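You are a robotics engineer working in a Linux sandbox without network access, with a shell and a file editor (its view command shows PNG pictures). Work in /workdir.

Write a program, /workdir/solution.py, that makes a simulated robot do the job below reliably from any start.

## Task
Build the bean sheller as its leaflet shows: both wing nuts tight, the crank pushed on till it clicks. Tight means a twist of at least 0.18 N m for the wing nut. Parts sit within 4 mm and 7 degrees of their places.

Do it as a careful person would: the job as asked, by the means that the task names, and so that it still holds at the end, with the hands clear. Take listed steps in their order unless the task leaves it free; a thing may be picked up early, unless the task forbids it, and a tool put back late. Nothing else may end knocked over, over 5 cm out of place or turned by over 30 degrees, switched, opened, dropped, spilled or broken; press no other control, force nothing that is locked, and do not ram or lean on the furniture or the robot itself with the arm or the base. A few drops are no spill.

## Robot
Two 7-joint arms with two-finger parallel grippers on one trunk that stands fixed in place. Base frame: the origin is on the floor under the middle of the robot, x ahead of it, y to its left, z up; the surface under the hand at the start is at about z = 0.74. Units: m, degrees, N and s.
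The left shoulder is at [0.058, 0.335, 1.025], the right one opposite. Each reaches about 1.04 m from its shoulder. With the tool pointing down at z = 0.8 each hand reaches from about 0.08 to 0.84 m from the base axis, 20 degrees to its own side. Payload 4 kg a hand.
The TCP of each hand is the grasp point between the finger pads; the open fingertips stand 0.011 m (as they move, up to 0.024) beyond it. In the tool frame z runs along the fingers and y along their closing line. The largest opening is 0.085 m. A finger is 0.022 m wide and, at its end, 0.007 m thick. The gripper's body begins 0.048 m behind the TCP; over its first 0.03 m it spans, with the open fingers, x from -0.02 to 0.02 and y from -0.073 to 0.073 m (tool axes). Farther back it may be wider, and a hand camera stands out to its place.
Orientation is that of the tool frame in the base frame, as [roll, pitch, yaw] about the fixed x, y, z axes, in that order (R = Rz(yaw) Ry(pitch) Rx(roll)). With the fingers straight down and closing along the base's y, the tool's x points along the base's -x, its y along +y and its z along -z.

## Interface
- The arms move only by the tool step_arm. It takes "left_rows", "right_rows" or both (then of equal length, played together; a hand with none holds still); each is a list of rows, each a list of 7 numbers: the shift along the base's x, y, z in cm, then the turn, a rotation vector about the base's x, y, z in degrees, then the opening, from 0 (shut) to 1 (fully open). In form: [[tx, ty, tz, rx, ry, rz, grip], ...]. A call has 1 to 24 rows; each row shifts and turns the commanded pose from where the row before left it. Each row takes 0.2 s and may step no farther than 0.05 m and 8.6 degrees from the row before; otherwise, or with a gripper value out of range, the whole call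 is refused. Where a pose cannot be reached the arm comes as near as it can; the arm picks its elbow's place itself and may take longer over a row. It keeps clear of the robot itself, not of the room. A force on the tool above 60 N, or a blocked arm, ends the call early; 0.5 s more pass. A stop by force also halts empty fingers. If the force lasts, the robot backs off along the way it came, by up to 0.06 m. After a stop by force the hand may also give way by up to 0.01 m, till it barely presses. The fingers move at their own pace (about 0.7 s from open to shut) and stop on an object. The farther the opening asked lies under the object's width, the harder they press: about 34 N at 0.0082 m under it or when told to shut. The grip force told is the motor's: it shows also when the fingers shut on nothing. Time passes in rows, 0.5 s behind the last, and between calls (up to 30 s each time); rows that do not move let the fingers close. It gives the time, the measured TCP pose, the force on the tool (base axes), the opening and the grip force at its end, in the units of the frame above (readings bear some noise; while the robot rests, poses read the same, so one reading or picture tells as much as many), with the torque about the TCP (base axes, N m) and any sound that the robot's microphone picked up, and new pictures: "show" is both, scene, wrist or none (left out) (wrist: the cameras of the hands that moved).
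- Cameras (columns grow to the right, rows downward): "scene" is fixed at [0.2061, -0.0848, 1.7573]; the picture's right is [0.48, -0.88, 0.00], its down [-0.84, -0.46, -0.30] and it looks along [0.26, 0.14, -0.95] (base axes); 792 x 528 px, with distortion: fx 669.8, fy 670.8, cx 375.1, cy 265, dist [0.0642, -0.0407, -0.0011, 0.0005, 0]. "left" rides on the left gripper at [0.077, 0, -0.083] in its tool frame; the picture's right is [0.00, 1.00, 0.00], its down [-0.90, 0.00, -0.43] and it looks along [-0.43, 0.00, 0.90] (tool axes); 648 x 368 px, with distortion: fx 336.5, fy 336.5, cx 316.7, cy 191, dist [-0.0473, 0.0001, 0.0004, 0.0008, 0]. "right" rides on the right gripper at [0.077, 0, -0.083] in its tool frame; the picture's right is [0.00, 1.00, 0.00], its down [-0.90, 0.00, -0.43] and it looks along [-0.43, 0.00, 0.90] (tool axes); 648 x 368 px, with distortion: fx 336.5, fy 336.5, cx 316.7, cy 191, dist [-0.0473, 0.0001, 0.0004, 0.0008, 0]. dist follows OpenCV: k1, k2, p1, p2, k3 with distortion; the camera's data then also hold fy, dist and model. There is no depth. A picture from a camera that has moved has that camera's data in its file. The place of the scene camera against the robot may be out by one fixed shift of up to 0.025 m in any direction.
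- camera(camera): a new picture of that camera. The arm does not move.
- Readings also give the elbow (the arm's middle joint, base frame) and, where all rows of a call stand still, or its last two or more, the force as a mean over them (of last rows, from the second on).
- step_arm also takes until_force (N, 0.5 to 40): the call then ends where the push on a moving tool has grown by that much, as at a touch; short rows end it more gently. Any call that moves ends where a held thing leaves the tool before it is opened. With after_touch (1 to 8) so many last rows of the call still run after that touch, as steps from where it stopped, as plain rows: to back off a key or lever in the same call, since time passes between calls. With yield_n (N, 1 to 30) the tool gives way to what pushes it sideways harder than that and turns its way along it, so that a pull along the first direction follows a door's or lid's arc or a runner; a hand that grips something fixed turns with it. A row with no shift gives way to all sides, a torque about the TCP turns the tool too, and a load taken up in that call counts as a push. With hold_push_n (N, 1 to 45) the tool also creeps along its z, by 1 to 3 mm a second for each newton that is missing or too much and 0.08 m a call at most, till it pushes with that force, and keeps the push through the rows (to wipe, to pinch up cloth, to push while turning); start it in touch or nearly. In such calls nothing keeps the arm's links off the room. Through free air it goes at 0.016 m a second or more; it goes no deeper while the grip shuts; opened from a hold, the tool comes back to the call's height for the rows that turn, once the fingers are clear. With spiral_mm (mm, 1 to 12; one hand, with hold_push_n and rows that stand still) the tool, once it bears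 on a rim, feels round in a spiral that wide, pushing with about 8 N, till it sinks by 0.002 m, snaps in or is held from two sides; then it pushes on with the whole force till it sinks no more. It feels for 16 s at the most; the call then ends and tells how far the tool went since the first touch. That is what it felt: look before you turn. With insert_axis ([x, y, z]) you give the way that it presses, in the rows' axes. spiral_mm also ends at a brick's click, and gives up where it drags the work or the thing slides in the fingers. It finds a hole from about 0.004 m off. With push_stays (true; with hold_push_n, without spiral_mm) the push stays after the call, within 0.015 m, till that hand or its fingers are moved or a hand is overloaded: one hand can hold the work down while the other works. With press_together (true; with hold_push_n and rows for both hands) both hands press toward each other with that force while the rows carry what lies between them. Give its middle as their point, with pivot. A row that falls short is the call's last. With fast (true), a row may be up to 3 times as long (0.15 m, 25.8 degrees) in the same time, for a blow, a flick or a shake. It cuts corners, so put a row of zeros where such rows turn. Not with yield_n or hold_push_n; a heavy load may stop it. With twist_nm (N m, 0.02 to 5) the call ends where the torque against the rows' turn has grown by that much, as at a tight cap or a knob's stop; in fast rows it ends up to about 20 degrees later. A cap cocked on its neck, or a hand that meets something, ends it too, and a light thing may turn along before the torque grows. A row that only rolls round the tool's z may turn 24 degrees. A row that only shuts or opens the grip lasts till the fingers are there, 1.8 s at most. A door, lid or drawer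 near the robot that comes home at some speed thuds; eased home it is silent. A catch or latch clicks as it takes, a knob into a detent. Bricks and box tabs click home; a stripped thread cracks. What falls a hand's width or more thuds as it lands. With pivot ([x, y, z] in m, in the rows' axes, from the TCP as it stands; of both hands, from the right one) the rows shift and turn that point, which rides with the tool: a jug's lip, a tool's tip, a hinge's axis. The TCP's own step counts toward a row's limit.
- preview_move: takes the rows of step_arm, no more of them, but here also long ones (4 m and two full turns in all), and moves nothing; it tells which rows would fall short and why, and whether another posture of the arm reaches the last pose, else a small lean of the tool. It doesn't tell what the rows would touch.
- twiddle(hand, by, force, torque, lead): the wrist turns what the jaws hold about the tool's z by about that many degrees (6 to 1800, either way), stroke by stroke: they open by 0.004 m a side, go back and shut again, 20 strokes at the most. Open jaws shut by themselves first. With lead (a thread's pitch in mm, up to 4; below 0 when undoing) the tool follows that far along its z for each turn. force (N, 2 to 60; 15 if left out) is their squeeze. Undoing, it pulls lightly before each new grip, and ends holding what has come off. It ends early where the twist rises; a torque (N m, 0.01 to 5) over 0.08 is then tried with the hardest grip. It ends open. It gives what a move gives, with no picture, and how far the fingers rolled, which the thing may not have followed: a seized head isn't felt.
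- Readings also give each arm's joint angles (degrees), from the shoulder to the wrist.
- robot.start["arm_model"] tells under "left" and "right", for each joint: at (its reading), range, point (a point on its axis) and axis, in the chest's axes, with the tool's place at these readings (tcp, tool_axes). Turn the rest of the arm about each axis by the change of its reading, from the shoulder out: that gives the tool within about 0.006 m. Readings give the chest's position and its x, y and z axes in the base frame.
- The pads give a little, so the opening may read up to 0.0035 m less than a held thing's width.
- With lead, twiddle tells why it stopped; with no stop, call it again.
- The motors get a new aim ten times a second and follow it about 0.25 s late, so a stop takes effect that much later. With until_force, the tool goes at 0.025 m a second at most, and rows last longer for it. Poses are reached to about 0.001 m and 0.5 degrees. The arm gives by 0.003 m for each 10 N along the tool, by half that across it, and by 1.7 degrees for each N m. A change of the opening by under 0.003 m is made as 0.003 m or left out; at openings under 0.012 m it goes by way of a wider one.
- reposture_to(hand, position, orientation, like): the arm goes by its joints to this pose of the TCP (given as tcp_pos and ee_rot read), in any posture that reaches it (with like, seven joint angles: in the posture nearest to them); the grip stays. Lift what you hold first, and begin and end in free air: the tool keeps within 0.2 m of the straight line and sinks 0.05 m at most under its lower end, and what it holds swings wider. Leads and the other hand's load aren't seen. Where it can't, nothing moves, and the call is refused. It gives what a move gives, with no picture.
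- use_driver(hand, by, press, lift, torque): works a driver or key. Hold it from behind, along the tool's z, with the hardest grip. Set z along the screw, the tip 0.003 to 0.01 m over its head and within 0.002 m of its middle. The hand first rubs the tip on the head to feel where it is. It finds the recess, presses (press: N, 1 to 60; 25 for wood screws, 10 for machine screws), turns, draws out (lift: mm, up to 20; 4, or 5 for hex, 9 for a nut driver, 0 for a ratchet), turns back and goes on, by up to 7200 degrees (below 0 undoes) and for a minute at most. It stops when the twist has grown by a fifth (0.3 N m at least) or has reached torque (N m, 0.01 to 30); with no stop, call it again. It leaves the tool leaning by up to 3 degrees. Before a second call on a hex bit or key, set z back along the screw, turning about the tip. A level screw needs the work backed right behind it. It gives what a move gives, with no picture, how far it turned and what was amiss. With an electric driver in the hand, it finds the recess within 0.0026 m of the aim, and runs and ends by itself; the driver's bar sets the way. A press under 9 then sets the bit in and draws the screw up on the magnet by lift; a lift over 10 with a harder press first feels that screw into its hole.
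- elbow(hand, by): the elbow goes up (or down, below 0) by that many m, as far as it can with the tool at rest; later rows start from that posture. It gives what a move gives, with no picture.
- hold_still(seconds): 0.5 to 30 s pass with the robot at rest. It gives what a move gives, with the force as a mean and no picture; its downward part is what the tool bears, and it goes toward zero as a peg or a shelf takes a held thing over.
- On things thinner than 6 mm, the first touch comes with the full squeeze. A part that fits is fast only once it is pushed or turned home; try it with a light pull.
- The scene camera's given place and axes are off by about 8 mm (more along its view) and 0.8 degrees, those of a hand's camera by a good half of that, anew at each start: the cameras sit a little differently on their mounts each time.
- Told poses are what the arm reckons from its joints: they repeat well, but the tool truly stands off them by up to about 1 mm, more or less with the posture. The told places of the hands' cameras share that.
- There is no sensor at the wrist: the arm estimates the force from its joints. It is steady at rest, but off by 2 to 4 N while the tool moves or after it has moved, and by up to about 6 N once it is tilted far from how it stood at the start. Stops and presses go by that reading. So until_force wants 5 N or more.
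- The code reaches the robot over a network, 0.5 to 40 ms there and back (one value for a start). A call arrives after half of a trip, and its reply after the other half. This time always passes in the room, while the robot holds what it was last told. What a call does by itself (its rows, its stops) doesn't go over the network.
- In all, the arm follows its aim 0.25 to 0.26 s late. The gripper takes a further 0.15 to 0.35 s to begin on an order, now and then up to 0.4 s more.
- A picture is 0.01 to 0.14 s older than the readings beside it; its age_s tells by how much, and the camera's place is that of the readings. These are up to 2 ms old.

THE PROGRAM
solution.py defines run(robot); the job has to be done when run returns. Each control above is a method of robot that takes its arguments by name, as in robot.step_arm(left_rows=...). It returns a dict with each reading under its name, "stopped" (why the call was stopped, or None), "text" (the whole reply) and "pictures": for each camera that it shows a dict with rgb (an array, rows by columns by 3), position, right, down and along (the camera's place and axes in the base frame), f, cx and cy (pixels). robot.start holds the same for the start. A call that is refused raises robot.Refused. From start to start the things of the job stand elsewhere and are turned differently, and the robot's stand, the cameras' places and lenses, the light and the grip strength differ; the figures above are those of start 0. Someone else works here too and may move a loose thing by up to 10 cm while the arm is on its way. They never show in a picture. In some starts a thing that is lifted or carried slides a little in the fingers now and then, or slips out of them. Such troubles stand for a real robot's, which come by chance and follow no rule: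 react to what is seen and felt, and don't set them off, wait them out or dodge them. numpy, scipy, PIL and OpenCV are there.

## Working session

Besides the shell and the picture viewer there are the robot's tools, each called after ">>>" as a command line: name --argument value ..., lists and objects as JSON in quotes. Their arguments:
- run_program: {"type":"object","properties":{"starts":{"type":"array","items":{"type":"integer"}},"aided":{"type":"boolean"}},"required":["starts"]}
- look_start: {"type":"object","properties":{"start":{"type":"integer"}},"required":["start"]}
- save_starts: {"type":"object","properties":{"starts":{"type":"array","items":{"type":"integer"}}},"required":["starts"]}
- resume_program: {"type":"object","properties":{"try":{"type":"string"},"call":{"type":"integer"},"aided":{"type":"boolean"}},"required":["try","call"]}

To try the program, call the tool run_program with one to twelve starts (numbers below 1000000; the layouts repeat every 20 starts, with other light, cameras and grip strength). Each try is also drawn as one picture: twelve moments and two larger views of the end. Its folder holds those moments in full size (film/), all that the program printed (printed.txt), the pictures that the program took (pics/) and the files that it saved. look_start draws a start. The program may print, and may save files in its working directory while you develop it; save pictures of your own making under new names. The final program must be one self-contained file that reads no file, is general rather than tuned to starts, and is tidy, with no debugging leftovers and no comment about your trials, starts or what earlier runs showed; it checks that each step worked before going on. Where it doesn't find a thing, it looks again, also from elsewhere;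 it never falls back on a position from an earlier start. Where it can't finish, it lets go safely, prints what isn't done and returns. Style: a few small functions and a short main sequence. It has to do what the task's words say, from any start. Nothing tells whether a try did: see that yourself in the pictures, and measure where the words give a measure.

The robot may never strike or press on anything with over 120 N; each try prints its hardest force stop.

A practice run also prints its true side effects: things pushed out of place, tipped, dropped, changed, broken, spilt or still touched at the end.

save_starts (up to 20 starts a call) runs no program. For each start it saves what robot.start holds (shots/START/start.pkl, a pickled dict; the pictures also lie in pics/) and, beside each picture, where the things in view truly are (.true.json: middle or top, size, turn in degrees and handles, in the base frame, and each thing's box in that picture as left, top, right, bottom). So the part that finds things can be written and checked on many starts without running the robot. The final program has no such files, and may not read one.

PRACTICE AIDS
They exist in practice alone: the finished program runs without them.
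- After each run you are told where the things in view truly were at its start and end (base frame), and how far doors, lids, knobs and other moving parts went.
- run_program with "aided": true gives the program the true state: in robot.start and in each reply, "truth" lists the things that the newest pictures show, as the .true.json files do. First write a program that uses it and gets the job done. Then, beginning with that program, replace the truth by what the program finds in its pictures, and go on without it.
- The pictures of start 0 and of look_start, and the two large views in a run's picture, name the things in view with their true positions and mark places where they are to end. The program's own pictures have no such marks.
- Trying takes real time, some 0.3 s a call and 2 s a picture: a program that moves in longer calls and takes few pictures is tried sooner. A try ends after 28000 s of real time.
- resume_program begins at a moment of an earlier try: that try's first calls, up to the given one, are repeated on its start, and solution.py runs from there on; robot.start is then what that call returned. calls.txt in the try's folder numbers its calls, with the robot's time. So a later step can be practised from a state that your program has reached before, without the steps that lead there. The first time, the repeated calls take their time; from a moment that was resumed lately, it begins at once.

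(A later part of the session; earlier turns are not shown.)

```bash
cd /workdir; sed -n 520,1000p solution.py
```

```text
def twist_rows(points, gradients, origin):
    return np.c_[gradients, np.cross(points - origin, gradients)]


def spread(mm, degrees):
    """The stiffness of a prior with these standard deviations (one, or one for each axis)."""
    return 1 / np.r_[np.broadcast_to(mm, 3), np.radians(np.broadcast_to(degrees, 3))] ** 2


def fit(shape, T, views, others=(), reaches=(6, 6, 4, 4, 3, 2, 2, 2), prior=spread(30, 60), pivot=np.zeros(3)):
    """The pose near T at which the shape's edges lie on those in the views, and the share of them that do."""
    anchor = T = T @ pose(pivot)
    for k, reach in enumerate(reaches):
        if k % 2 == 0:
            seen, seen_at = [view.edge_points(shape, T @ pose(-pivot), others) for view in views], T
        moved = T @ inv(seen_at)
        terms = [edge_terms(view, apply(moved, p), t @ moved[:3, :3].T, reach) for view, (p, t) in zip(views, seen)]
        points, gradients, offsets, weights = map(np.concatenate, zip(*terms))
        J = twist_rows(points, gradients, T[:3, 3])
        JW = J.T * weights * 0.5
        T = twisted(T, np.linalg.solve(JW @ J + np.diag(prior), JW @ offsets + prior * offset(T, anchor)))
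    return T @ pose(-pivot), weights.sum() / (len(weights) + 10)


def support(shape, T, views, others=(), shifts=None):
    """How clearly the views show the shape's edges at T; or, more loosely, at each shift of T."""
    total, count = 0, 12
    for view in views:
        points, tangents = view.edge_points(shape, T, others)
        directions = np.abs(view.across(points, tangents)[1] @ DIRECTIONS.T).argmax(1)
        maps, moves = (view.edge_maps, np.zeros((1, 3))) if shifts is None else (view.soft_edge_maps, shifts)
        total, count = total + view.gather(maps, directions, points, moves).sum(0), count + len(points)
    return (total[0] if shifts is None else total) / count


def locate(shape, trials, shifts, views, others, prior, pivot=np.zeros(3), doubt=0.012):
    """The best fit from the trial poses and their shifts, with its support.

    The first trial is the expected pose; each mm from it counts against a fit by doubt.
    """
    scores = np.array([support(shape, T, views, others, shifts) for T in trials]) - doubt / 3 * np.linalg.norm(shifts, axis=1)
    starts = [trials[0], *(shifted(trials[k], shifts[scores[k].argmax()]) for k in np.argsort(-scores.max(1))[:3])]
    fits = [fit(shape, T, views, others, (5, 4, 3, 3, 2, 2), prior, pivot)[0] for T in starts]
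    supports = np.array([support(shape, T, views, others) for T in fits])
    best = np.argmax(supports - [doubt * np.linalg.norm(apply(T - trials[0], shape.corners), axis=1).mean() for T in fits])
    return fits[best], supports[best]


def shift_terms(views, shape, poses, reach):
    """Like edge_terms for each view, but from the one shift in the picture that suits all these views best."""
    edges = [view.edge_points(shape, T) for view, T in zip(views, poses)]
    scores = sum(view.shift_scores(*seen, reach) for view, seen in zip(views, edges))
    shift = np.array(np.unravel_index(scores.argmax(), scores.shape))[::-1] - reach
    across = [view.across(*seen) for view, seen in zip(views, edges)]
    return [(points, gradients, normals @ shift, np.full(len(points), 0.3)) for (points, _), (_, normals, gradients) in zip(edges, across)]


def calibrate(T, views, reaches=(40, 12, 8, 6, 5, 4, 4, 3, 3, 3, 2, 2, 2, 2)):
    """Fits the base, near T, together with the mount of the camera that took the views; corrects that mount in place."""
    mount, anchor, nominal = views[0].mount, T, views[0].mount.copy()
    stiffness = np.r_[spread((30, 30, 5), (0.05, 0.05, 5)), spread(5, 0.6)]
    for reach in reaches:
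        if reach > 6:
            base = [shift_terms([view], BASE, [T], reach)[0] for view in views]
            tips = [shift_terms(views, pad, [view.tool for view in views], reach) for pad in OPEN_PADS]
        else:
            base = [edge_terms(view, *view.edge_points(BASE, T), reach) for view in views]
            tips = [[edge_terms(view, *view.edge_points(pad, view.tool), reach) for view in views] for pad in OPEN_PADS]
        H, g = np.diag(stiffness), stiffness * np.r_[offset(T, anchor), offset(mount, nominal)]
        for terms in [base, *tips]:
            for view, (points, gradients, offsets, weights) in zip(views, terms):
                by_camera = twist_rows(points, gradients, view.camera[:3, 3]) @ np.kron(np.eye(2), view.tool[:3, :3])
                J = np.c_[twist_rows(points, gradients, T[:3, 3]) * (terms is base), -by_camera]
                JW = J.T * weights * (0.2 if terms is base else 0.4 / len(views))
                H, g = H + JW @ J, g + JW @ offsets
        step = np.linalg.solve(H, g)
        T, mount[:] = twisted(T, step[:6]), twisted(mount, step[6:])
    return T, np.concatenate([weights for *_, weights in base]).mean()


# ---------------------------------------------------------------- finding parts

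def grid(*spans):
    return np.stack(np.meshgrid(*spans, indexing="ij"), -1).reshape(-1, len(spans))


def smooth(image, sigma):
    for _ in range(2):
        image = cv2.blur(image, (1 + 2 * round(1.2 * sigma),) * 2)
    return image


def mat_depth(points):
    """How far inside the mat's rim the points lie, along x and along y."""
    return np.minimum(points[..., :2] - (MAT_X[0], MAT_Y[0]), (MAT_X[1], MAT_Y[1]) - points[..., :2])


def upright(up):
    """The least turn that takes this direction to the vertical."""
    return turn(np.cross(up, Z) + 1e-9 * X, np.degrees(np.arccos(np.clip(up[2], -1, 1))))


def resting(kind, R, point, level):
    """The pose with the middle of the tinted pieces over the point and the lowest corner on the level."""
    return pose(np.r_[(point - R @ kind.patch.centre)[:2], level - (kind.shape.corners @ R[2]).min()], R)


def resting_poses(kind, point):
    """Each way that the part may lie near the point: flat (with its levels) or leaning on the mat's rim."""
    depth, reach = mat_depth(point), min(kind.shape.radius, 30)
    levels = [TABLE] * int(depth.min() < reach) + sorted({MAT, MAT + kind.perch}) * int(depth.min() > -reach)
    levels += [0] * int(BASE.distance(np.r_[point[:2], -1][None])[0] < 0)
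    rim = np.eye(3)[depth.argmin()] * np.sign(point[depth.argmin()])
    leans = [turn(np.cross(Z, rim), np.degrees(np.arctan(9 / kind.shape.radius)))] * int(abs(depth.min()) < 0.8 * kind.shape.radius)
    for up in kind.rests:
        period = kind.period(up)
        for yaw in np.linspace(0, period, round(period / np.clip(280 / kind.shape.radius, 5, 15)), endpoint=False):
            R = turn(Z, yaw) @ upright(up)
            yield resting(kind, R, point, 0), levels, False
            yield from ((resting(kind, lean @ R, point, 0), [TABLE + 1], True) for lean in leans)


@cache
def attitudes(kind):
    """Rotations spread evenly over all the ways that the part could be turned."""
    heights, angles, ups = np.linspace(-0.99, 0.99, 120), np.arange(120) * np.pi * (1 + 5 ** 0.5), []
    for up in np.c_[np.sqrt(1 - heights ** 2)[:, None] * np.c_[np.cos(angles), np.sin(angles)], heights]:
        if all(A[:3, :3] @ up @ other < 0.975 for other in ups for A in kind.alike):
            ups.append(up)
    return [turn(Z, yaw) @ upright(up) for up in ups for yaw in range(0, 360, 15)]


Sighting = namedtuple("Sighting", "score T agreement")
NOTHING = Sighting(0, None, 0)


def likeliest(sightings):
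    return max(sightings, key=lambda sighting: sighting.score, default=NOTHING)


SEEN, PLAINLY_SEEN, BEYOND_DOUBT = 0.125, 0.2, 0.27
WOBBLES = [cv2.Rodrigues(np.radians(by))[0] for by in grid(range(-16, 17, 8), range(-16, 17, 8), (-8, 0, 8))]
NEARBY = grid(range(-12, 13, 3), range(-12, 13, 3), range(-8, 25, 4))
FLAT, LEANING, ANYHOW = spread((10, 10, 0.5), (0.7, 0.7, 20)), spread((10, 10, 3), (8, 8, 20)), spread(10, 15)


class Search:
    """Looks for one kind of part in some views, leaving out what known things cover."""

    def __init__(self, kind, views, known):
        self.kind, self.views, self.known, self.maps = kind, views, known, {}
        self.free = [1 - cv2.dilate(view.outline(known + view.blockers), np.ones((3, 3), np.uint8)) for view in views]
        for free in self.free:
            free[[0, -1]] = 0
        self.tint = [packed(unpacked(view.tints[kind.tint]) * free) for view, free in zip(views, self.free)]

    def edges(self, k, sigma):
        if (k, sigma) not in self.maps:
            layers = (smooth(unpacked(layer), sigma) * (1 + sigma / 2) - 0.08 for layer in self.views[k].edge_maps)
            self.maps[k, sigma] = np.array([packed(layer * self.free[k]) for layer in layers])
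        return self.maps[k, sigma]

    def seeds(self, middle, reach):
        """Points within reach of the middle that have the part's tint in all views, the likeliest first."""
        kind, size = self.kind, np.prod(self.kind.patch.high - self.kind.patch.low) ** (1 / 3)
        heights = {round(apply(resting(kind, upright(up), X, level), kind.patch.centre)[2] / 10) * 10
                   for up in kind.rests for level in (TABLE, MAT + kind.perch)}
        cells = grid(*(np.arange(-r, r + 1, 5.0) + m for m, r in zip(middle, reach)), sorted(heights))
        votes, seen = np.zeros(len(cells)), np.full(len(cells), 0.7)
        for view, tint, free in zip(self.views, self.tint, self.free):
            pixels = view.project(cells)
            inside = view.covers(pixels)
            x, y = pixels[inside].astype(int).T
            blur = 0.25 * size * view.K[0, 0] / (view.camera[2, 3] + 40)
            free = np.float32(free * view.outline([(BOARD, pose())]))
            tinted, edges = np.maximum(unpacked(tint), 0), unpacked(view.edge_maps.max(0))
            core, halo, weight, edgy = (smooth(image, blur * k)[y, x] for image, k in ((tinted * free, 1), (tinted, 3), (free, 1), (edges, 2)))
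            votes[inside] += np.sqrt(np.maximum(core - 0.8 * halo, 0) * np.clip(edgy / 0.1, 0, 1))
            seen[inside] += weight * 0.8 + 0.2
        votes /= seen
        while votes.max() > 0.2:
            seed = peak = cells[votes.argmax()]
            for _ in range(3):
                near = np.linalg.norm(cells - seed, axis=1) < kind.patch.radius
                seed = np.average(cells[near], axis=0, weights=votes[near] ** 4)
            votes[np.linalg.norm((cells - peak)[:, :2], axis=1) < 0.7 * size + 8] = 0
            yield seed

    def best_views(self, point, count=4):
        """The indices of the views that show the point most freely and closely."""
        near = point + grid((-1, 0, 1), (-1, 0, 1), (0,)) * 0.6 * self.kind.patch.radius
        worth = [view.gather(packed(free), np.zeros(9), near, np.zeros((1, 3))).mean() ** 2 / np.linalg.norm(view.camera[:3, 3] - point)
                 for view, free in zip(self.views, self.free)]
        return [k for k in np.argsort(worth)[::-1][:count] if worth[k] > 0.15 * max(worth)]

    def evidence(self, T, chosen, shifts=np.zeros((1, 3)), most=400, blur=0):
        """For each shift of T, the sums of the edges' and the tint's evidence; and the most that either could be."""
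        sums, full, centre = np.zeros((2, len(shifts))), np.full(2, 1e-6), apply(T, self.kind.patch.centre)
        for k in chosen:
            view = self.views[k]
            scale = view.K[0, 0] / np.linalg.norm(view.camera[:3, 3] - centre)
            points, tangents = view.edge_points(self.kind.shape, T, crude=True)
            step = 1 + len(points) // most
            directions = np.abs(view.across(points[::step], tangents[::step])[1] @ DIRECTIONS.T).argmax(1)
            sums[0] += view.gather(self.edges(k, round(blur * 336 / (view.camera[2, 3] + 40))), directions, points[::step], shifts).sum(0) * step * self.kind.shape.spacing * scale
            stride = max(2, round(scale * self.kind.patch.radius / (0.4 * np.sqrt(most))))
            inside = view.on_level(np.argwhere(view.outline([(self.kind.patch, T)])[::stride, ::stride])[:, ::-1] * stride, centre[2])
            sums[1] += view.gather(self.tint[k], np.zeros(len(inside)), inside, shifts).sum(0) * stride ** 2 / scale / 16
            full += len(points) * self.kind.shape.spacing * scale, len(inside) * stride ** 2 / scale / 16
        return sums, full

    def settle(self, T, chosen, prior, reaches=(6, 4, 3, 3, 2, 2)):
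        """The part as fitted from T on, with its score and how well the edges, and a little the tint, agree with it."""
        T = fit(self.kind.shape, T, [self.views[k] for k in chosen], self.known, reaches, prior)[0]
        sums, full = self.evidence(T, chosen)
        return Sighting(sums.sum() * (1 if prior is FLAT else 0.95), T, sums[:, 0] / full @ (1, 0.05))

    def place(self, seed, reach=None):
        """The likeliest sighting of the part at rest near the seed."""
        kind, chosen = self.kind, self.best_views(seed)
        span = np.arange(-1, 1.01, 1 / 7) * (reach or np.clip(0.5 * kind.shape.radius, 10, 24))
        trials = []
        for T, levels, leaning in resting_poses(kind, seed):
            shifts = grid(levels, span, span)[:, ::-1]
            scores = self.evidence(T, chosen[:3], shifts, 120, 0.3 * (span[1] - span[0]))[0].sum(0)
            trials += [(row.max(), shifted(T, moves[row.argmax()]), leaning)
                       for row, moves in zip(np.split(scores, len(levels)), np.split(shifts, len(levels)))]
        best = likeliest(self.settle(T, chosen, LEANING if leaning else FLAT) for _, T, leaning in sorted(trials, key=lambda trial: -trial[0])[:8])
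        return likeliest([best, self.settle(best.T, chosen, ANYHOW)])

    def sift(self, poses, shifts, chosen, blur):
        """The likeliest sighting that comes of these poses and their shifts."""
        scores = np.array([self.evidence(T, chosen[:3], shifts, 120, blur)[0].sum(0) for T in poses])
        return likeliest(self.settle(shifted(poses[k], shifts[scores[k].argmax()]), chosen, ANYHOW, (4 + 2 * blur, 6, 4, 3, 3, 2, 2))
                         for k in np.argsort(-scores.max(1))[:14])

    def place_anyhow(self, seed):
        """Like place, for a part that has fallen on other things; nothing unless it is plain to see."""
        kind, chosen = self.kind, self.best_views(seed)
        span = np.arange(-1, 1.01, 1 / 4) * np.clip(0.35 * kind.shape.radius, 10, 24)
        best = self.sift([resting(kind, R, seed, 0) for R in attitudes(kind)], grid(span, span, (TABLE, MAT, -2, 10)), chosen, span[-1] / 8)
        centre, ends = apply(best.T, kind.shape.centre), half_turns((X, kind.shape.centre))
        wobbles = [pose(centre, R) @ pose(-centre) @ best.T @ end for R in WOBBLES for end in ends]
        best = likeliest([best, self.sift(wobbles, NEARBY, chosen, 1.5)])
        whole = any(self.views[k].shows(kind.shape, best.T, []) for k in chosen)
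        return best if whole and best.agreement > PLAINLY_SEEN else NOTHING

    def confirm(self, T):
        """The sighting of the part at T, unless it clearly lies otherwise there."""
        best, centre = self.settle(T, range(len(self.views)), FLAT), apply(T, self.kind.patch.centre)
        if self.best_views(centre):
            for rival, margin in ((self.place(centre, 8), 0.04), (self.place_anyhow(centre), 0.1)):
                best = rival if rival.score > best.score + margin * abs(best.score) else best
        return best

    def find(self, anyhow):
        """Like place, or if need be and allowed like place_anyhow, for anywhere on the table."""
        best, seeds = NOTHING, list(itertools.islice(self.seeds((30, 0), (280, 540)), 14))
        for method, count, enough in [(self.place, 14, PLAINLY_SEEN), (self.place_anyhow, 4 * anyhow, BEYOND_DOUBT)]:
            for seed in seeds[:count]:
                if best.agreement < enough and (sighting := method(seed)).agreement > SEEN:
                    best = likeliest([best, sighting])
        return best


def find_leaflet(views):
    """The leaflet's pose and the share of its edges that the views bear out."""
    search, fits = Search(LEAFLET, views, [(BASE, pose())]), []
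    trials = [pose((170, 20, TABLE), turn(Z, yaw)) for yaw in range(-14, 15, 2)]
    shifts = grid(np.arange(-120, 121, 4), np.arange(-51, 52, 3), [0])[:, (1, 0, 2)]
    scores = np.array([search.evidence(T, range(len(views)), shifts, 150, 1.5)[0].T @ (1, 0.2) for T in trials])
    for _ in range(8):
        k, i = np.unravel_index(scores.argmax(), scores.shape)
        fits.append(fit(SHEET, shifted(trials[k], shifts[i]), views, prior=spread((10, 10, 0.3), (0.1, 1, 5))))
        scores[:, np.abs(shifts[:, 1] - shifts[i, 1]) < 9] = -np.inf
    return max(fits, key=lambda result: result[1])


# ---------------------------------------------------------------- arm kinematics

SWINGS = np.arange(-84, 85, 6)


def spin(axis, angles):
    """Rotation matrices about the axis 1 (y) or 2 (z) for an array of angles in radians."""
    i, j = (2, 0) if axis == 1 else (0, 1)
    R = np.zeros(np.shape(angles) + (3, 3))
    R[..., axis, axis], R[..., i, i], R[..., j, j] = 1, np.cos(angles), np.cos(angles)
    R[..., j, i], R[..., i, j] = np.sin(angles), -np.sin(angles)
    return R


class Chain:
    """An arm with a ball shoulder, an elbow and a ball wrist, taken from the robot's own description.

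    frame is the pose of the robot's base on the bench, as this arm reckons it.
    """

    def __init__(self, model, chest):
        T, points, axes = pose(np.array(chest) * 1000), [], []
        for angle, point, axis in zip(model["at"], np.array(model["point"]) * 1000, model["axis"]):
            points.append(apply(T, point))
            axes.append(T[:3, :3] @ axis)
            T = T @ pose(point - turn(axis, -angle) @ point, turn(axis, -angle))
        self.points, self.axes = np.array(points), np.round(axes)
        self.home = T @ pose(np.array(model["tcp"]) * 1000, Rotation.from_matrix(np.array(model["tool_axes"]).T).as_matrix())
        self.limits, self.signs = np.array(model["range"]), self.axes.sum(1)
        self.shoulder = np.r_[points[0][:2], points[1][2]]
        self.upper, self.fore, self.hand = np.diff([points[1][2], points[3][2], points[5][2], self.home[2, 3]])
        self.frame = pose(-np.array(FIRST_GUESS))

    def forward(self, joints):
        """The tool's pose, and a point on each joint's axis with that axis."""
        T, points, axes = self.frame, [], []
        for angle, point, axis in zip(joints, self.points, self.axes):
            points.append(apply(T, point))
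            axes.append(T[:3, :3] @ axis)
            R = turn(axis, angle)
            T = T @ pose(point - R @ point, R)
        return T @ self.home, np.array(points), np.array(axes)

    def follow(self, joints, target, steps=4):
        """The joint angles at the target, reached with the least joint motion."""
        for k in range(steps + 2):
            T, points, axes = self.forward(joints)
            J = np.r_[np.cross(axes, T[:3, 3] - points).T / 1000, axes.T]
            twist = offset(T, target) * np.repeat([0.001, 1], 3) / max(1, steps - k)
            joints = joints + np.degrees(J.T @ np.linalg.solve(J @ J.T + 1e-5 * np.eye(6), twist))
        return joints

    def stages(self, start, end):
        """Postures on the way from start to end, so close that the tool goes nearly straight from one to the next."""
        path = np.array([self.forward(joints)[0][:3, 3] for joints in np.linspace(start, end, 5)])
        if np.linalg.norm(path - np.linspace(path[0], path[-1], 5), axis=1).max() < 45:
            return [end]
        return self.stages(start, (start + end) / 2) + self.stages((start + end) / 2, end)

    def postures(self, T):
        """Rough joint angles that bring the tool to T, four for each elbow swing, and the elbow's places; None out of reach."""
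        T = inv(self.frame) @ T
        span = T[:3, 3] - self.hand * T[:3, 2] - self.shoulder
        length = np.linalg.norm(span)
        along = (length ** 2 + self.upper ** 2 - self.fore ** 2) / (2 * length)
        if abs(along) >= self.upper:
            return None
        side = unit(np.cross(Z, span))
        swing = np.radians(SWINGS)[:, None]
        upper = unit(span) * along + np.sqrt(self.upper ** 2 - along ** 2) * (np.cos(swing) * np.cross(unit(span), side) + np.sin(swing) * side)

        def aim(v):
            return np.arctan2(v[:, 1], v[:, 0]), np.arccos(np.clip(unit(v)[:, 2], -1, 1))

        a1, a2 = aim(upper)
        R = spin(2, a1) @ spin(1, a2)
        a3, a4 = aim(np.einsum("nji,nj->ni", R, span - upper))
        R = (R @ spin(2, a3) @ spin(1, a4)).transpose(0, 2, 1) @ T[:3, :3] @ self.home[:3, :3].T
        a5, a6 = aim(R[:, :, 2])
        q = np.degrees([a1, a2, a3, a4, a5, a6, np.arctan2(R[:, 2, 1], -R[:, 2, 0])]).T
        q = np.r_[q, q * (1, -1, 1, 1, 1, 1, 1) + (180, 0, 180, 0, 0, 0, 0)]
        q = np.r_[q, q * (1, 1, 1, 1, 1, -1, 1) + (0, 0, 0, 0, 180, 0, 180)]
        return (q * self.signs + 180) % 360 - 180, apply(self.frame, self.shoulder + upper)

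    def slack(self, joints):
        """How far the joint nearest to an end of its range is from it."""
        return np.minimum(joints - self.limits[:, 0], self.limits[:, 1] - joints).min(-1)


# ---------------------------------------------------------------- moving an arm

class Snag(Exception):
    """A step did not work."""


def hand_at(T, opening):
    return [(fingers(round(opening)), T), (HAND, T)]


DETOURS = [(-130, y, 290) for y in (0, 250, -250)] + [(0, y, 330) for y in (0, 250, -250)]
LINK_RADII = np.repeat([65, 50], [10, 2])
MAST = (-45, 0, 850)


def links(shoulder, elbows, wrist, tool):
    """Points along the upper arm, the forearm and the wrist, for each elbow place."""
    t = np.linspace(0, 1, 6)[1:, None, None]
    return np.concatenate([shoulder + t * (elbows - shoulder), elbows + t * (wrist - elbows),
                           wrist + t[:2] * (tool - wrist) + 0 * elbows])


class Arm:
    """One arm with its hand and camera. While it has a load, hold is that part's pose in the tool's frame."""

    def __init__(self, bench, name):
        self.bench, self.robot, self.name = bench, bench.robot, name
        self.side = 1 if name == "left" else -1
        self.chain = Chain(bench.robot.start["arm_model"][name], bench.robot.start["chest position"])
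        self.mount, self.opening, self.load, self.hold = CAMERA.copy(), WIDEST, None, None
        self.snags, self.clicked = [], False

    def read(self, what):
        return np.array(self.bench.reading[f"{self.name}_{what}"])

    @property
    def tool(self):
        return self.chain.frame @ pose(self.read("tcp_pos") * 1000, Rotation.from_euler("xyz", self.read("ee_rot"), degrees=True).as_matrix())

    @property
    def joints(self):
        return self.read("joint angles")

    @property
    def width(self):
        return float(self.read("gripper_width")) * 1000

    @property
    def force(self):
        return self.chain.frame[:3, :3] @ self.read("ft_force")

    @property
    def twist(self):
        """The torque against a turn about the tool's axis, in N m."""
        return -self.tool[:3, 2] @ self.chain.frame[:3, :3] @ self.read("wrist_torque")

    @property
    def carried(self):
        return self.tool @ self.hold

    @property
    def pinching(self):
        return self.width > self.opening + 1.7

    @property
    def other(self):
        return next(arm for arm in self.bench.arms if arm is not self)

    @property
    def home(self):
        return self.chain.frame @ pose((330, self.side * 370, 1080), turn(Z, -self.side * 20) @ DOWN)

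    def body(self, T):
        """The hand, with what it holds, at the tool pose T."""
        return hand_at(T, self.width) + ([(self.load.kind.shape, T @ self.hold)] if self.load else [])

    def look(self):
        return View(self.robot.camera(camera=self.name)["pictures"][self.name], self.tool, self.mount, self.width)

    def play(self, twists, **options):
        """Plays a row for each twist; tells why it was stopped, if it was."""
        to_base = self.chain.frame[:3, :3].T
        rows = [np.r_[to_base @ twist[:3] / 10, np.degrees(to_base @ twist[3:]), self.opening / WIDEST].tolist() for twist in twists]
        for first in range(0, len(rows), 24):
            reading = self.bench.reading = self.robot.step_arm(**{f"{self.name}_rows": rows[first:first + 24]}, **options)
            self.clicked |= bool(re.search("heard.*(snap|click)", reading["text"]))
            if self.load and not self.pinching:
                raise Snag(f"the {self.load.kind.name} has left the fingers")
            if reading["stopped"] and (self.load or "left the tool" not in reading["stopped"]):
                return reading["stopped"]
        return None

    def step(self, target, mm=40, degrees=8, **options):
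        """Goes straight to the target by at most so much a row; tells why it was stopped, if it was."""
        distance, angle = apart(self.tool, target)
        count = int(np.ceil(max(distance / mm, angle / degrees, 1)))
        return self.play([offset(self.tool, target) / count] * count + [np.zeros(6)], **options)

    def shove(self, by):
        """Shifts the tool's aim, however far the arm has given under a load."""
        self.play([np.r_[by, 0, 0, 0], np.zeros(6)])

    def roll(self, degrees, rate, sink=0, **options):
        """Turns the tool about its own axis by at most rate degrees a row; tells why it was stopped, if it was."""
        count, axis = int(np.ceil(abs(degrees) / rate)), self.tool[:3, 2]
        return self.play([np.r_[axis * sink, axis * np.radians(degrees)] / count] * count + [np.zeros(6)], **options)

    def carry(self, goal, mm, **options):
        return self.step(goal @ inv(self.hold), mm, **options)

    def move(self, target, mm=30, **options):
        for _ in range(3):
            if stopped := self.step(target, mm, **options):
                raise Snag(stopped)
```

```bash
cd /workdir; sed -n 1000,1480p solution.py
```

```text
                raise Snag(stopped)
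            if apart(self.tool, target)[0] < 4:
                return
        raise Snag(f"the {self.name} hand fell short")

    def relax(self):
        """Gives way to whatever presses on the tool."""
        last = np.inf
        while 7 < (push := np.linalg.norm(self.force)) < last - 1:
            self.shove(self.force * min(0.25, 5 / push))
            last = push

    def settle(self, target):
        """Takes up what the joints' play has left of the way to the target."""
        for _ in range(4):
            if np.any(np.array(apart(self.tool, target)) > (0.2, 0.15)):
                self.move(target)

    def grip(self, opening):
        self.opening = float(np.clip(opening, 0, WIDEST))
        self.play([np.zeros(6)])

    def reposture(self, joints, halvings=3):
        """Goes to these joint angles; by halves if the robot will not do it in one go."""
        T = inv(self.chain.frame) @ self.chain.forward(joints)[0]
        try:
            self.bench.reading = self.robot.reposture_to(hand=self.name, position=(T[:3, 3] / 1000).tolist(), like=joints.tolist(),
                                                         orientation=Rotation.from_matrix(T[:3, :3]).as_euler("xyz", degrees=True).tolist())
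        except self.robot.Refused as refusal:
            if not halvings:
                raise Snag(str(refusal)) from None
            for stage in ((self.joints + joints) / 2, joints):
                self.reposture(stage, halvings - 1)
        if self.bench.reading["stopped"]:
            raise Snag(self.bench.reading["stopped"])

    def swing(self, postures):
        """Turns the joints evenly from posture to posture; goes back the way it came if it cannot get through."""
        passed = [self.joints]
        try:
            for end in postures:
                for joints in self.chain.stages(passed[-1], end):
                    self.reposture(joints)
                    passed.append(joints)
        except Snag:
            for joints in passed[::-1]:
                with suppress(Snag):
                    self.reposture(joints)
            raise

    def link_room(self, elbows, T):
        """The gap between the arm's links and the camera's mast, the other arm at its home or large things, for each elbow place."""
        points = links(apply(self.chain.frame, self.chain.shoulder), elbows, backed(T, self.chain.hand)[:3, 3], T[:3, 3])
        feet = [self.other.home[:3, 3], *apply(self.chain.frame, [self.other.chain.shoulder, MAST])]
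        gaps = [np.linalg.norm(points - foot - np.clip(points[..., 2:] - foot[2], 0, height) * Z, axis=2) - radius
                for foot, height, radius in zip(feet, (400, 400, 900), (70, 60, 55))]
        gaps += [shape.distance(apply(inv(place), points.reshape(-1, 3))).reshape(points.shape[:2]) for shape, place in self.bench.tall()]
        return np.min(gaps - LINK_RADII[:, None], axis=(0, 1))

    def reach(self, poses):
        """The cost of the best posture that serves for all these poses, and its joint angles at the first of them."""
        across = np.max(-self.side * apply(inv(self.chain.frame) @ poses[0], [0 * Z, -self.chain.hand * Z])[:, 1])
        cost, first = np.tile((SWINGS / 50) ** 2, 4) + (max(0, across - 80) / 60) ** 2, None
        for T in poses:
            if (fan := self.chain.postures(T)) is None:
                return np.inf, None
            q, room = fan[0], np.tile(self.link_room(fan[1], T), 4)
            first = q if first is None else first
            margins = np.c_[(self.chain.slack(q) - 5) / 20, (q[:, 3] - 16) / 25, (np.abs(q[:, 5]) - 8) / 20, room / 40]
            cost = cost + (4 * np.maximum(0, 1 - margins) ** 2).sum(1) / len(poses)
            cost[(margins.min(1) < 0) | (np.abs(q - first).max(1) > 120)] = np.inf
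        cost = cost + np.abs(first - self.joints) @ (1, 1, 1, 1, 2, 2, 0.5) / 400 + (np.maximum(0, np.abs(first[:, 0]) - 105) / 15) ** 2
        return cost.min(), first[np.argmin(cost)] if np.isfinite(cost.min()) else None

    def wariness(self, T):
        """The cost of trying again a tool pose at which this arm has met a snag."""
        return 4 * sum(np.all(np.array(apart(T, snag)) < (25, 25)) for snag in self.snags)

    def clear_swing(self, start, end, solids):
        """Whether the hand and the links stay clear while the joints turn evenly from start to end; a wide swing needs more room."""
        angle = np.abs(end - start).max()
        for share in np.linspace(0, 1, 3 + int(angle / 3))[1:-1]:
            (T, points, _), gap = self.chain.forward(start + share * (end - start)), 13 + angle / 10 * np.sin(np.pi * share) ** 2
            if (inv(self.chain.frame) @ T)[0, 3] < 80 or clearance(self.body(T), solids, gap) < gap or self.link_room(points[3:4], T)[0] < -10:
                return False
        return True

    def raised(self, start, joints, solids, way):
        """Poses that way from the start and well clear of the solids, with their distances and joint angles; drawn in where out of reach."""
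        for height in (0, 25, 50, 80, 115, 155, 200, 250):
            T = shifted(start, way * height)
            span = backed(T, self.chain.hand)[:3, 3] - apply(self.chain.frame, self.chain.shoulder)
            excess = np.linalg.norm(span[:2]) - np.sqrt((0.987 * (self.chain.upper + self.chain.fore)) ** 2 - span[2] ** 2)
            T = shifted(T, -unit(span * (1, 1, 0)) * np.clip(excess, 0, height))
            joints, gap = self.chain.follow(joints, T), clearance(self.body(T), solids, 14)
            reached, points, _ = self.chain.forward(joints)
            if self.chain.slack(joints) < 2 or apart(reached, T)[0] > 1 or (height and (gap < -1.5 or self.link_room(points[3:4], T)[0] < -25)):
                return
            if gap >= 14:
                yield height, T, joints

    def exits(self, T, joints, solids):
        """The raised poses straight above T and, at more cost, those back along leaning fingers; else slantwise ones."""
        back = self.raised(T, joints, solids, -T[:3, 2]) if T[2, 2] > -0.95 else ()
        plain = [*self.raised(T, joints, solids, Z), *((height + 100, *rest) for height, *rest in back if height)]
        return plain or [way for aside in (-X, Y, -Y) for way in self.raised(T, joints, solids, unit(Z + aside / 2))]

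    def route(self, target, joints, beside=()):
        """The lowest clear way to the target: a pose to rise to, then joint angles to swing through; above all loose parts if it can be."""
        solids = [*self.bench.solids(), *beside]
        ways = sorted(itertools.product(self.exits(self.tool, self.joints, solids), self.exits(target, joints, solids)),
                      key=lambda way: way[0][0] + way[1][0] + max(way[0][0], way[1][0]))
        for obstacles, ((_, up, first), (*_, last)) in itertools.product((self.bench.halos() + solids, solids), ways):
            if self.clear_swing(first, last, obstacles):
                return up, [last]
        for ((_, up, first), (*_, last)), point in itertools.product(ways[::-5], DETOURS):
            via = self.chain.follow((first + last) / 2, pose(point, self.chain.forward((first + last) / 2)[0][:3, :3]))
            if self.chain.slack(via) > 2 and self.clear_swing(first, via, solids) and self.clear_swing(via, last, solids):
                return up, [via, last]
        return None

    def travel(self, target, joints=None, alone=True):
        """Goes to the target by a clear way; the other arm makes room first, if this one is to work alone."""
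        joints = self.reach([target])[1] if joints is None else joints
        if joints is None or not (way := self.route(target, joints, () if alone else self.other.body(self.other.tool))):
            raise Snag(f"no clear way for the {self.name} hand")
        if alone:
            self.other.park()
        if apart(self.tool, way[0])[0] > 1:
            self.move(way[0])
        self.swing(way[1])
        if apart(self.tool, target)[0] > 3:
            self.move(target)

    def look_at(self, point, distance, yaw=0, lean=0):
        """A view of the point from about that distance and side, or as near to that as the arm can get."""
        changes = itertools.product((0, 40, -40, 90), (0, 20, -20, 45, -45), (0, -12, 12, -25))
        for further, swung, leant in sorted(changes, key=lambda c: abs(c[0]) / 2 + abs(c[1]) + 1.5 * abs(c[2])):
            R = turn(Z, yaw + swung) @ turn(Y, lean + leant) @ DOWN
            T = pose(point - R @ (CAMERA[:3, 3] + (distance + further) * unit(np.array([-0.33, 0, 0.94]))), R)
            cost, joints = self.reach([T])
            if cost < 7 and clearance(self.body(T), self.bench.solids(), 15) >= 15 and self.route(T, joints):
                self.travel(T, joints)
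                return self.look()
        raise Snag(f"the {self.name} hand cannot get a view")

    def park(self):
        if apart(self.tool, self.home)[0] > 8:
            self.travel(self.home, alone=False)


# ---------------------------------------------------------------- keeping track of the bench

BASE_VIEWS = [((10, 10, 40), 290, -20, 20), ((10, 10, 40), 290, -75, -12), ((10, 10, 40), 290, 35, -12)]
SIDE_VIEWS = [((-110, 290, 0), 330, 0, 15), ((110, 300, 0), 330, 0, 5), ((-150, 60, 0), 330, -30, 10),
              ((0, 300, 0), 330, 50, -5), ((110, 280, 0), 300, -40, -5)]
SLEWS, SKIDS = [pose(R=turn(Z, a)) for a in (0, -2, 2, -4, 4)], grid(range(-70, 71, 2), range(-70, 71, 2), [0])


class Part:
    """A part and its pose; whether it has been seen from close by, or moved out of the way; the seat that it is in, if any."""

    def __init__(self, kind, T):
        self.kind, self.T, self.studied, self.moved, self.seat = kind, T, False, False, None

    @property
    def centre(self):
        return apply(self.T, self.kind.shape.centre)


def levelled(kind, T):
    """T, with a round part rolled about its axis till its X axis is level, or square to the mat if it stands upright."""
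    if kind.round_about is None:
        return T
    axis = T[:3, :3] @ kind.round_about
    level = unit(np.cross(axis, Z if abs(axis[2]) < 0.97 else Y))
    return pose(T[:3, 3], np.c_[level, np.cross(level, axis), axis] @ [X, np.cross(X, kind.round_about), kind.round_about])


class Bench:
    """What is known of the things on the table."""

    def __init__(self, robot):
        self.robot, self.reading = robot, robot.start
        self.arms = [Arm(self, "left"), Arm(self, "right")]
        self.leaflet, self.parts = pose((135, 20, TABLE)), []

    def loose(self, kind=None):
        held = [arm.load for arm in self.arms]
        return [part for part in self.parts if not part.seat and part not in held and kind in (None, part.kind)]

    def missing(self):
        return list((Counter(KIT) - Counter(part.kind for part in self.parts)).elements())

    def large(self):
        return [(ROOM, pose()), (BOARD, pose()), (EASEL, self.leaflet)]

    def tall(self):
        """What the arms' links have to keep off."""
        return [*self.large(), (SHELLER, pose()), *((part.kind.shape, part.T) for part in self.loose() if part.centre[2] > 0 and not part.kind.perch)]

    def things(self, but=None):
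        skip = [but, *(arm.load for arm in self.arms)]
        return [(part.kind.shape, part.T) for part in self.parts if part not in skip]

    def fixtures(self, but=None):
        """The base and the parts in their seats."""
        return [(BASE, pose()), *((part.kind.shape, part.T) for part in self.parts if part.seat and part is not but)]

    def solids(self, but=None):
        return [(BASE, pose()), *self.things(but), *self.large(), (STANDS, pose())]

    def halos(self):
        """The room that loose parts may take up if someone has moved them."""
        tops = [(part.centre[:2], apply(part.T, part.kind.shape.corners)[:, 2].max()) for part in self.loose()]
        return [(HALO, pose((*at, top))) for at, top in tops] + [(UNSEEN, pose())] * bool(self.missing())

    def views(self, arm, spots):
        """The views of these spots on the arm's side that it can get."""
        views = []
        for (x, y, z), distance, yaw, lean in spots:
            with suppress(Snag):
                views.append(arm.look_at(np.array([x, y * arm.side, z]), distance, yaw * arm.side, lean))
        return views

    def find_base(self):
        """Moves both arms' idea of the bench roughly onto the largest green patch."""
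        for spot in ((0, 0, 0), (-60, 120, 0), (-60, -120, 0)):
            view = self.arms[0].look_at(np.array(spot), 400, 0, 10)
            r, g, b = cv2.split(view.rgb.astype(float))
            green = cv2.morphologyEx(np.uint8((g > 1.25 * r) & (g > b)), cv2.MORPH_OPEN, np.ones((3, 3)))
            count, labels, stats, _ = cv2.connectedComponentsWithStats(green)
            if count > 1:
                points = view.on_level(np.argwhere(labels == 1 + stats[1:, 4].argmax())[:, ::-1], 0)
                low, high = np.percentile(points, (1, 99), axis=0)
                if np.all(high[:2] - low[:2] > 130):
                    for arm in self.arms:
                        arm.chain.frame = shifted(arm.chain.frame, (BASE.centre - (low + high) / 2) * (1, 1, 0))
                    return
        raise Snag("the sheller's base is not in sight")

    def align(self, arm):
        """Ties the arm and its camera exactly to the base; gives the views that it took."""
        for spots in (BASE_VIEWS, [(point, distance - 40, yaw + 15, lean) for point, distance, yaw, lean in BASE_VIEWS]):
            arm.mount[:] = CAMERA
            if len(views := self.views(arm, spots)) > 1:
                T, share = calibrate(pose(), views)
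                if share > 0.3:
                    arm.chain.frame = inv(T) @ arm.chain.frame
                    for view in views:
                        view.tool = inv(T) @ view.tool
                    return views
        raise Snag(f"the {arm.name} camera cannot make out the base")

    def survey(self):
        """Finds the base, the leaflet and the parts."""
        for arm in self.arms:
            arm.grip(WIDEST)
        self.find_base()
        views = [view for arm in self.arms for view in self.align(arm) + self.views(arm, SIDE_VIEWS)]
        leaflet, share = find_leaflet(views)
        self.leaflet = leaflet if share > 0.3 else self.leaflet
        self.search(views, False)

    def search(self, views, anyhow):
        """Looks for the missing parts in the views: on bare wood first, then also on the base and the leaflet's foot."""
        for masked in ([(SHEET, self.leaflet), (BASE, pose())], [(PRINT, self.leaflet)]):
            for kind in self.missing():
                sightings = [Search(look, views, masked + self.things()).find(anyhow) for look in LOOKS[kind]]
                if (best := max(sightings, key=lambda sighting: sighting.agreement)).agreement > SEEN:
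                    self.parts.append(Part(kind, levelled(kind, best.T)))

    def check(self, part, T, views):
        """The sighting of the part close to T."""
        search = Search(part.kind, views, self.things(part))
        chosen = search.best_views(apply(T, part.kind.patch.centre))
        return search.settle(T, chosen, FLAT) if chosen else NOTHING

    def study(self, part):
        """Makes sure, from close by, how the part lies; tells whether it is still there."""
        (x, y, z), size = part.centre, part.kind.shape.radius
        spots = [((x, abs(y), z), 150 + 1.5 * size, yaw, -10) for yaw in (-50, 40)]
        if views := self.views(self.arms[int(y < 0)], spots):
            best = max((Search(look, views, self.things(part)).confirm(part.T) for look in LOOKS[part.kind]), key=lambda s: s.agreement)
            if best.agreement < SEEN:
                return False
            part.T = levelled(part.kind, best.T)
        part.studied = True
        return True

    def candidates(self, kind):
        """The loose parts of this kind, seen from close by; only one that has come to lie on the base, if there is such."""
        for _ in range(4):
            gone = [part for part in self.loose(kind) if not part.studied and not self.study(part)]
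            if not gone and (parts := self.loose(kind)):
                return [part for part in parts if BASE.distance(np.r_[part.centre[:2], -1][None])[0] < 0] or parts
            self.parts = [part for part in self.parts if part not in gone]
            self.look_around(gone[0].centre if gone else np.zeros(3))
        raise Snag(f"the {kind.name} cannot be found")

    def review(self, views):
        """Forgets the loose parts that the views no longer show in their places, and looks for all that are missing."""
        for part in self.loose():
            showing = [view for view in views if view.shows(part.kind.shape, part.T, self.things(part))]
            if showing and self.check(part, part.T, showing).agreement < SEEN:
                self.parts.remove(part)
        self.search(views, True)

    def follow_base(self, views):
        """Keeps the bench's frame on the base, in case that has been pushed."""
        T, seen = locate(BASE, SLEWS, SKIDS, views, self.things(), spread((10, 10, 0.3), (0.05, 0.05, 3)), doubt=0.002)
        if seen > 0.2 and np.linalg.norm(apply(T, BASE.corners) - BASE.corners, axis=1).max() > 2.5:
            self.leaflet = inv(T) @ self.leaflet
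            for part in self.loose():
                part.T = inv(T) @ part.T
            for arm in self.arms:
                arm.chain.frame = inv(T) @ arm.chain.frame

    def look_around(self, point):
        """Brings the base and the loose parts near the point up to date, and all others if some are still missing then."""
        near = self.arms[int(point[1] < 0)]
        for arm in self.arms:
            arm.grip(WIDEST)
        if views := self.views(near, BASE_VIEWS[:2]):
            self.follow_base(views)
        x, y = np.clip(point[0], -170, 150), abs(point[1])
        rounds = [[(near, [((x, y, 0), 300, yaw, lean) for yaw, lean in ((0, 10), (-50, -5), (50, -5))])],
                  [(arm, BASE_VIEWS + SIDE_VIEWS) for arm in (near, near.other)]]
        for looks in rounds:
            self.review([view for arm, spots in looks for view in self.views(arm, spots)])
            if not self.missing():
                return


# ---------------------------------------------------------------- planning how to move a part

BITES = {(0, 14): 0, (0, 9): 0.7, (0, 5.5): 2, (0, 3): 4, (4.5, 4): 3.5, (-4.5, 4): 3.5, (5.5, 9): 3, (-5.5, 9): 3}
ROUGH_BITES = {6: 3, 9: 1.5, 13: 0.5, 20: 0}
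SPARES = {16: 0, 9: 1.5, 5: 3.5}
HOVER = 70
LIFT = np.outer((0, 15, 40), Z)
Move = namedtuple("Move", "cost arm part start end seat")


class Seat:
    """A part's place in the sheller.

    way: where the part has to pass, measured from its place; it begins to engage at the last of these.
    mate: the earlier seat whose part guides it in.   turns: the ways round that it may go in.
    nudges: the sideways shifts that it is eased through on its way home, so that it catches on nothing.
    push: the force that it may take to get it in, in N.   slack: how far short it may stop, for it is pressed home later.
    """

    def __init__(self, kind, point, way, mate=None, turns=None, nudges=(), push=6, slack=2.3):
        self.kind, self.T, self.mate, self.part = kind, pose(point), mate, None
        self.way, self.turns, self.nudges = np.array(way, float).reshape(-1, 3), turns or kind.alike, nudges
        self.out, self.push, self.slack = unit(self.way[-1]), push, slack

    def height(self, T):
        """How far a part at T stands out of the seat."""
        return apply(T - self.T, self.kind.shape.centre) @ self.out

    def in_line(self, T):
        return np.linalg.norm(np.cross(T[:3, 3] - self.T[:3, 3], self.out)) < 9


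@cache
def grasps(kind):
    """The cost, the width and the tool's pose in the part's frame, for each way to hold the part."""
    found = {}
    for (point, axis, width, cost), sign, angle, (aside, bite) in itertools.product(kind.grips, BOTH, range(0, 360, 15), BITES):
        y, z = sign * axis, turn(axis, angle) @ np.roll(axis, 1)
        grasp = pose(point, np.c_[np.cross(y, z), y, z]) @ pose((aside, 0, bite - tip_reach(width)))
        found.setdefault(min(tuple(np.round(flip @ grasp, 2).flat) for flip in kind.flips), (cost + BITES[aside, bite], width, grasp))
    return list(found.values())


@cache
def crank_grasps():
    """Like grasps, for the crank: across its arm, between the hub and the handle, so that it can be pushed on."""
    choices = ((0, -25, 0, 3), (0, -25, 15, 3), (1, -23, 22, 1), (1, -19, 40, 1), (2, -20, 35, 0))
    return [(cost, 6, pose((x, -18.7, 0), turn(X, side) @ turn(Y, -lean) @ turn(Z, way) @ DOWN) @ pose(Z * (bite - tip_reach(6))))
            for (cost, x, lean, bite), side, way in itertools.product(choices, (0, 180), (0, 180))]


def lying_nut_grasps(T):
    """Like grasps, for a nut on its side at T: level grips on the wing tips, with the pads just clear of the table."""
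    width, lowest = NUT.grips[0][2], apply(T, NUT.shape.corners)[:, 2].min()
    floor, y = min((TABLE, MAT, 0), key=lambda level: abs(level - lowest)), unit(np.cross(Z, T[:3, 2]))
    for sign, lean in itertools.product(BOTH, range(0, 46, 15)):
        z = turn(y, lean) @ -Z
        R = np.c_[np.cross(sign * y, z), sign * y, z]
        edge = np.array(sorted(pads(round(width)).pieces[0].corners[:6] * (1, 0, 1) @ R.T, key=lambda corner: corner[2])[:2])
        yield 0, width, inv(T) @ pose(np.r_[apply(T, Z * 16)[:2] - edge[:, :2].mean(0), floor + 1.8 - edge[0, 2]], R)


def rough_grasps(kind, T):
    """Like grasps, for a part in an awkward place at T: every stretch of it that the pads can squeeze from above."""
    for yaw, lean in itertools.product(range(0, 180, 15), (0, 20, -20, 40, -40, 55, -55)):
        R = turn(Z, yaw) @ turn(Y, lean) @ DOWN
        points, centre = apply(T, kind.shape.probes) @ R, apply(T, kind.shape.centre) @ R
        for x, (bite, cost) in itertools.product(np.arange(points[:, 0].min(), points[:, 0].max(), 5), ROUGH_BITES.items()):
            tip = points[np.abs(points[:, 0] - x) < 10, 2].min() + bite
            outside = np.maximum(np.abs(points[:, 0] - x) - 10, points[:, 2] - tip + 1)
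            held = points[outside < 0]
            low, high, width = held[:, 1].min(), held[:, 1].max(), np.ptp(held[:, 1])
            faces = held[held[:, 1] < low + 0.8, ::2], held[held[:, 1] > high - 0.8, ::2]
            askew = np.linalg.norm(np.maximum(0, np.maximum(*(a.min(0) - b.max(0) for a, b in (faces, faces[::-1]))))) / (width + 3)
            taper = np.ptp(points[outside < 3, 1]) - width
            if 3 < width < 72 and askew < 0.4 and taper < 3:
                tool = pose(R @ (x, (low + high) / 2, tip - tip_reach(width)), R)
                yield from ((cost + 10 * askew + 1.5 * taper + abs(x - centre[0]) / 20, width, inv(T) @ tool @ A) for A in HALF_TURN)


def lying_nut(kind, T):
    return kind is NUT and T[2, 2] < 0.7


def holds(kind, T):
    """The ways to hold the part as it lies at T."""
    if lying_nut(kind, T):
        return [*lying_nut_grasps(T), *((cost + 3, width, grasp) for cost, width, grasp in grasps(NUT) if abs(T[2, 0]) > 0.15 or width < 30)]
    return crank_grasps() if kind is CRANK else grasps(kind)


def lean_cost(T, weight):
    lean, roll = np.degrees(np.arccos(np.clip(-T[2, 2], -1, 1))), np.degrees(np.arcsin(min(1, abs(T[2, 1]))))
    return weight * ((lean / 15) ** 1.5 + roll / 10 + 2 * max(0, -T[2, 0])) if lean < 66 else np.inf


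class Site:
    """A pose at which the hand might take up or put down a part, with a first cost; way holds the shifts that it passes."""

    def __init__(self, cost, kind, part, grasp, width, solids, way):
        self.cost, self.kind, self.part, self.tool, self.width, self.solids, self.way = cost, kind, part, part @ grasp, width, solids, way
        self.reach = cache(lambda arm: arm.reach([backed(self.tool, HOVER), self.tool, shifted(self.tool, way[-1])]))

    @cached_property
    def room(self):
        """The cost of the hand's nearness to other things as it comes, shuts or opens and leaves; and the opening for that."""
        shut, options = 4, [(np.inf, self.width)]
        for by in self.way:
            shut = clearance(hand_at(shifted(self.tool, by), self.width), self.solids, shut) if shut > 0.9 else 0
        for spare, cost in SPARES.items() if shut > 0.9 else ():
            gap, opening = shut, min(self.width + spare, WIDEST)
            for by in (0, 12, 30, HOVER):
                gap = clearance(hand_at(backed(self.tool, by), opening), [(self.kind.shape, self.part), *self.solids], gap)
            options.append((cost + 4 - gap if gap > 0.9 else np.inf, opening))
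            if gap == shut:
                break
        return min(options)

    @property
    def opening(self):
        return self.room[1]


def best_site(arm, sites, bound):
    """The whole cost of the best of the sites for this arm, and that site; None unless it costs less than the bound."""
    best = None
    for site in sites:
        if site.cost < bound and (cost := site.cost + site.room[0] + arm.wariness(site.tool)) < bound:
            if (cost := cost + site.reach(arm)[0]) < bound:
                best, bound = (cost, site), cost - 0.3
    return best


def sites(kind, options, grasp, width, solids, way, weight):
    """The sites for those of the options (cost, part's pose) at which the hand does not lean too far, the cheapest first."""
    costed = [(cost + lean_cost(P @ grasp, weight), P) for cost, P in options]
    return sorted((Site(cost, kind, P, grasp, width, solids, way) for cost, P in costed if np.isfinite(cost)), key=lambda site: site.cost)


class Errand:
    """The task of bringing a part to one of the goals (cost, pose): at the seat if there is one, else on the mat."""

    def __init__(self, bench, part, goals, seat=None):
        self.bench, self.part, self.goals, self.seat = bench, part, goals, seat
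        self.solids, self.known, self.bound = bench.solids(part), {}, (22 if seat else 31) + 12 * part.moved

    def ends(self, grasp, width):
```

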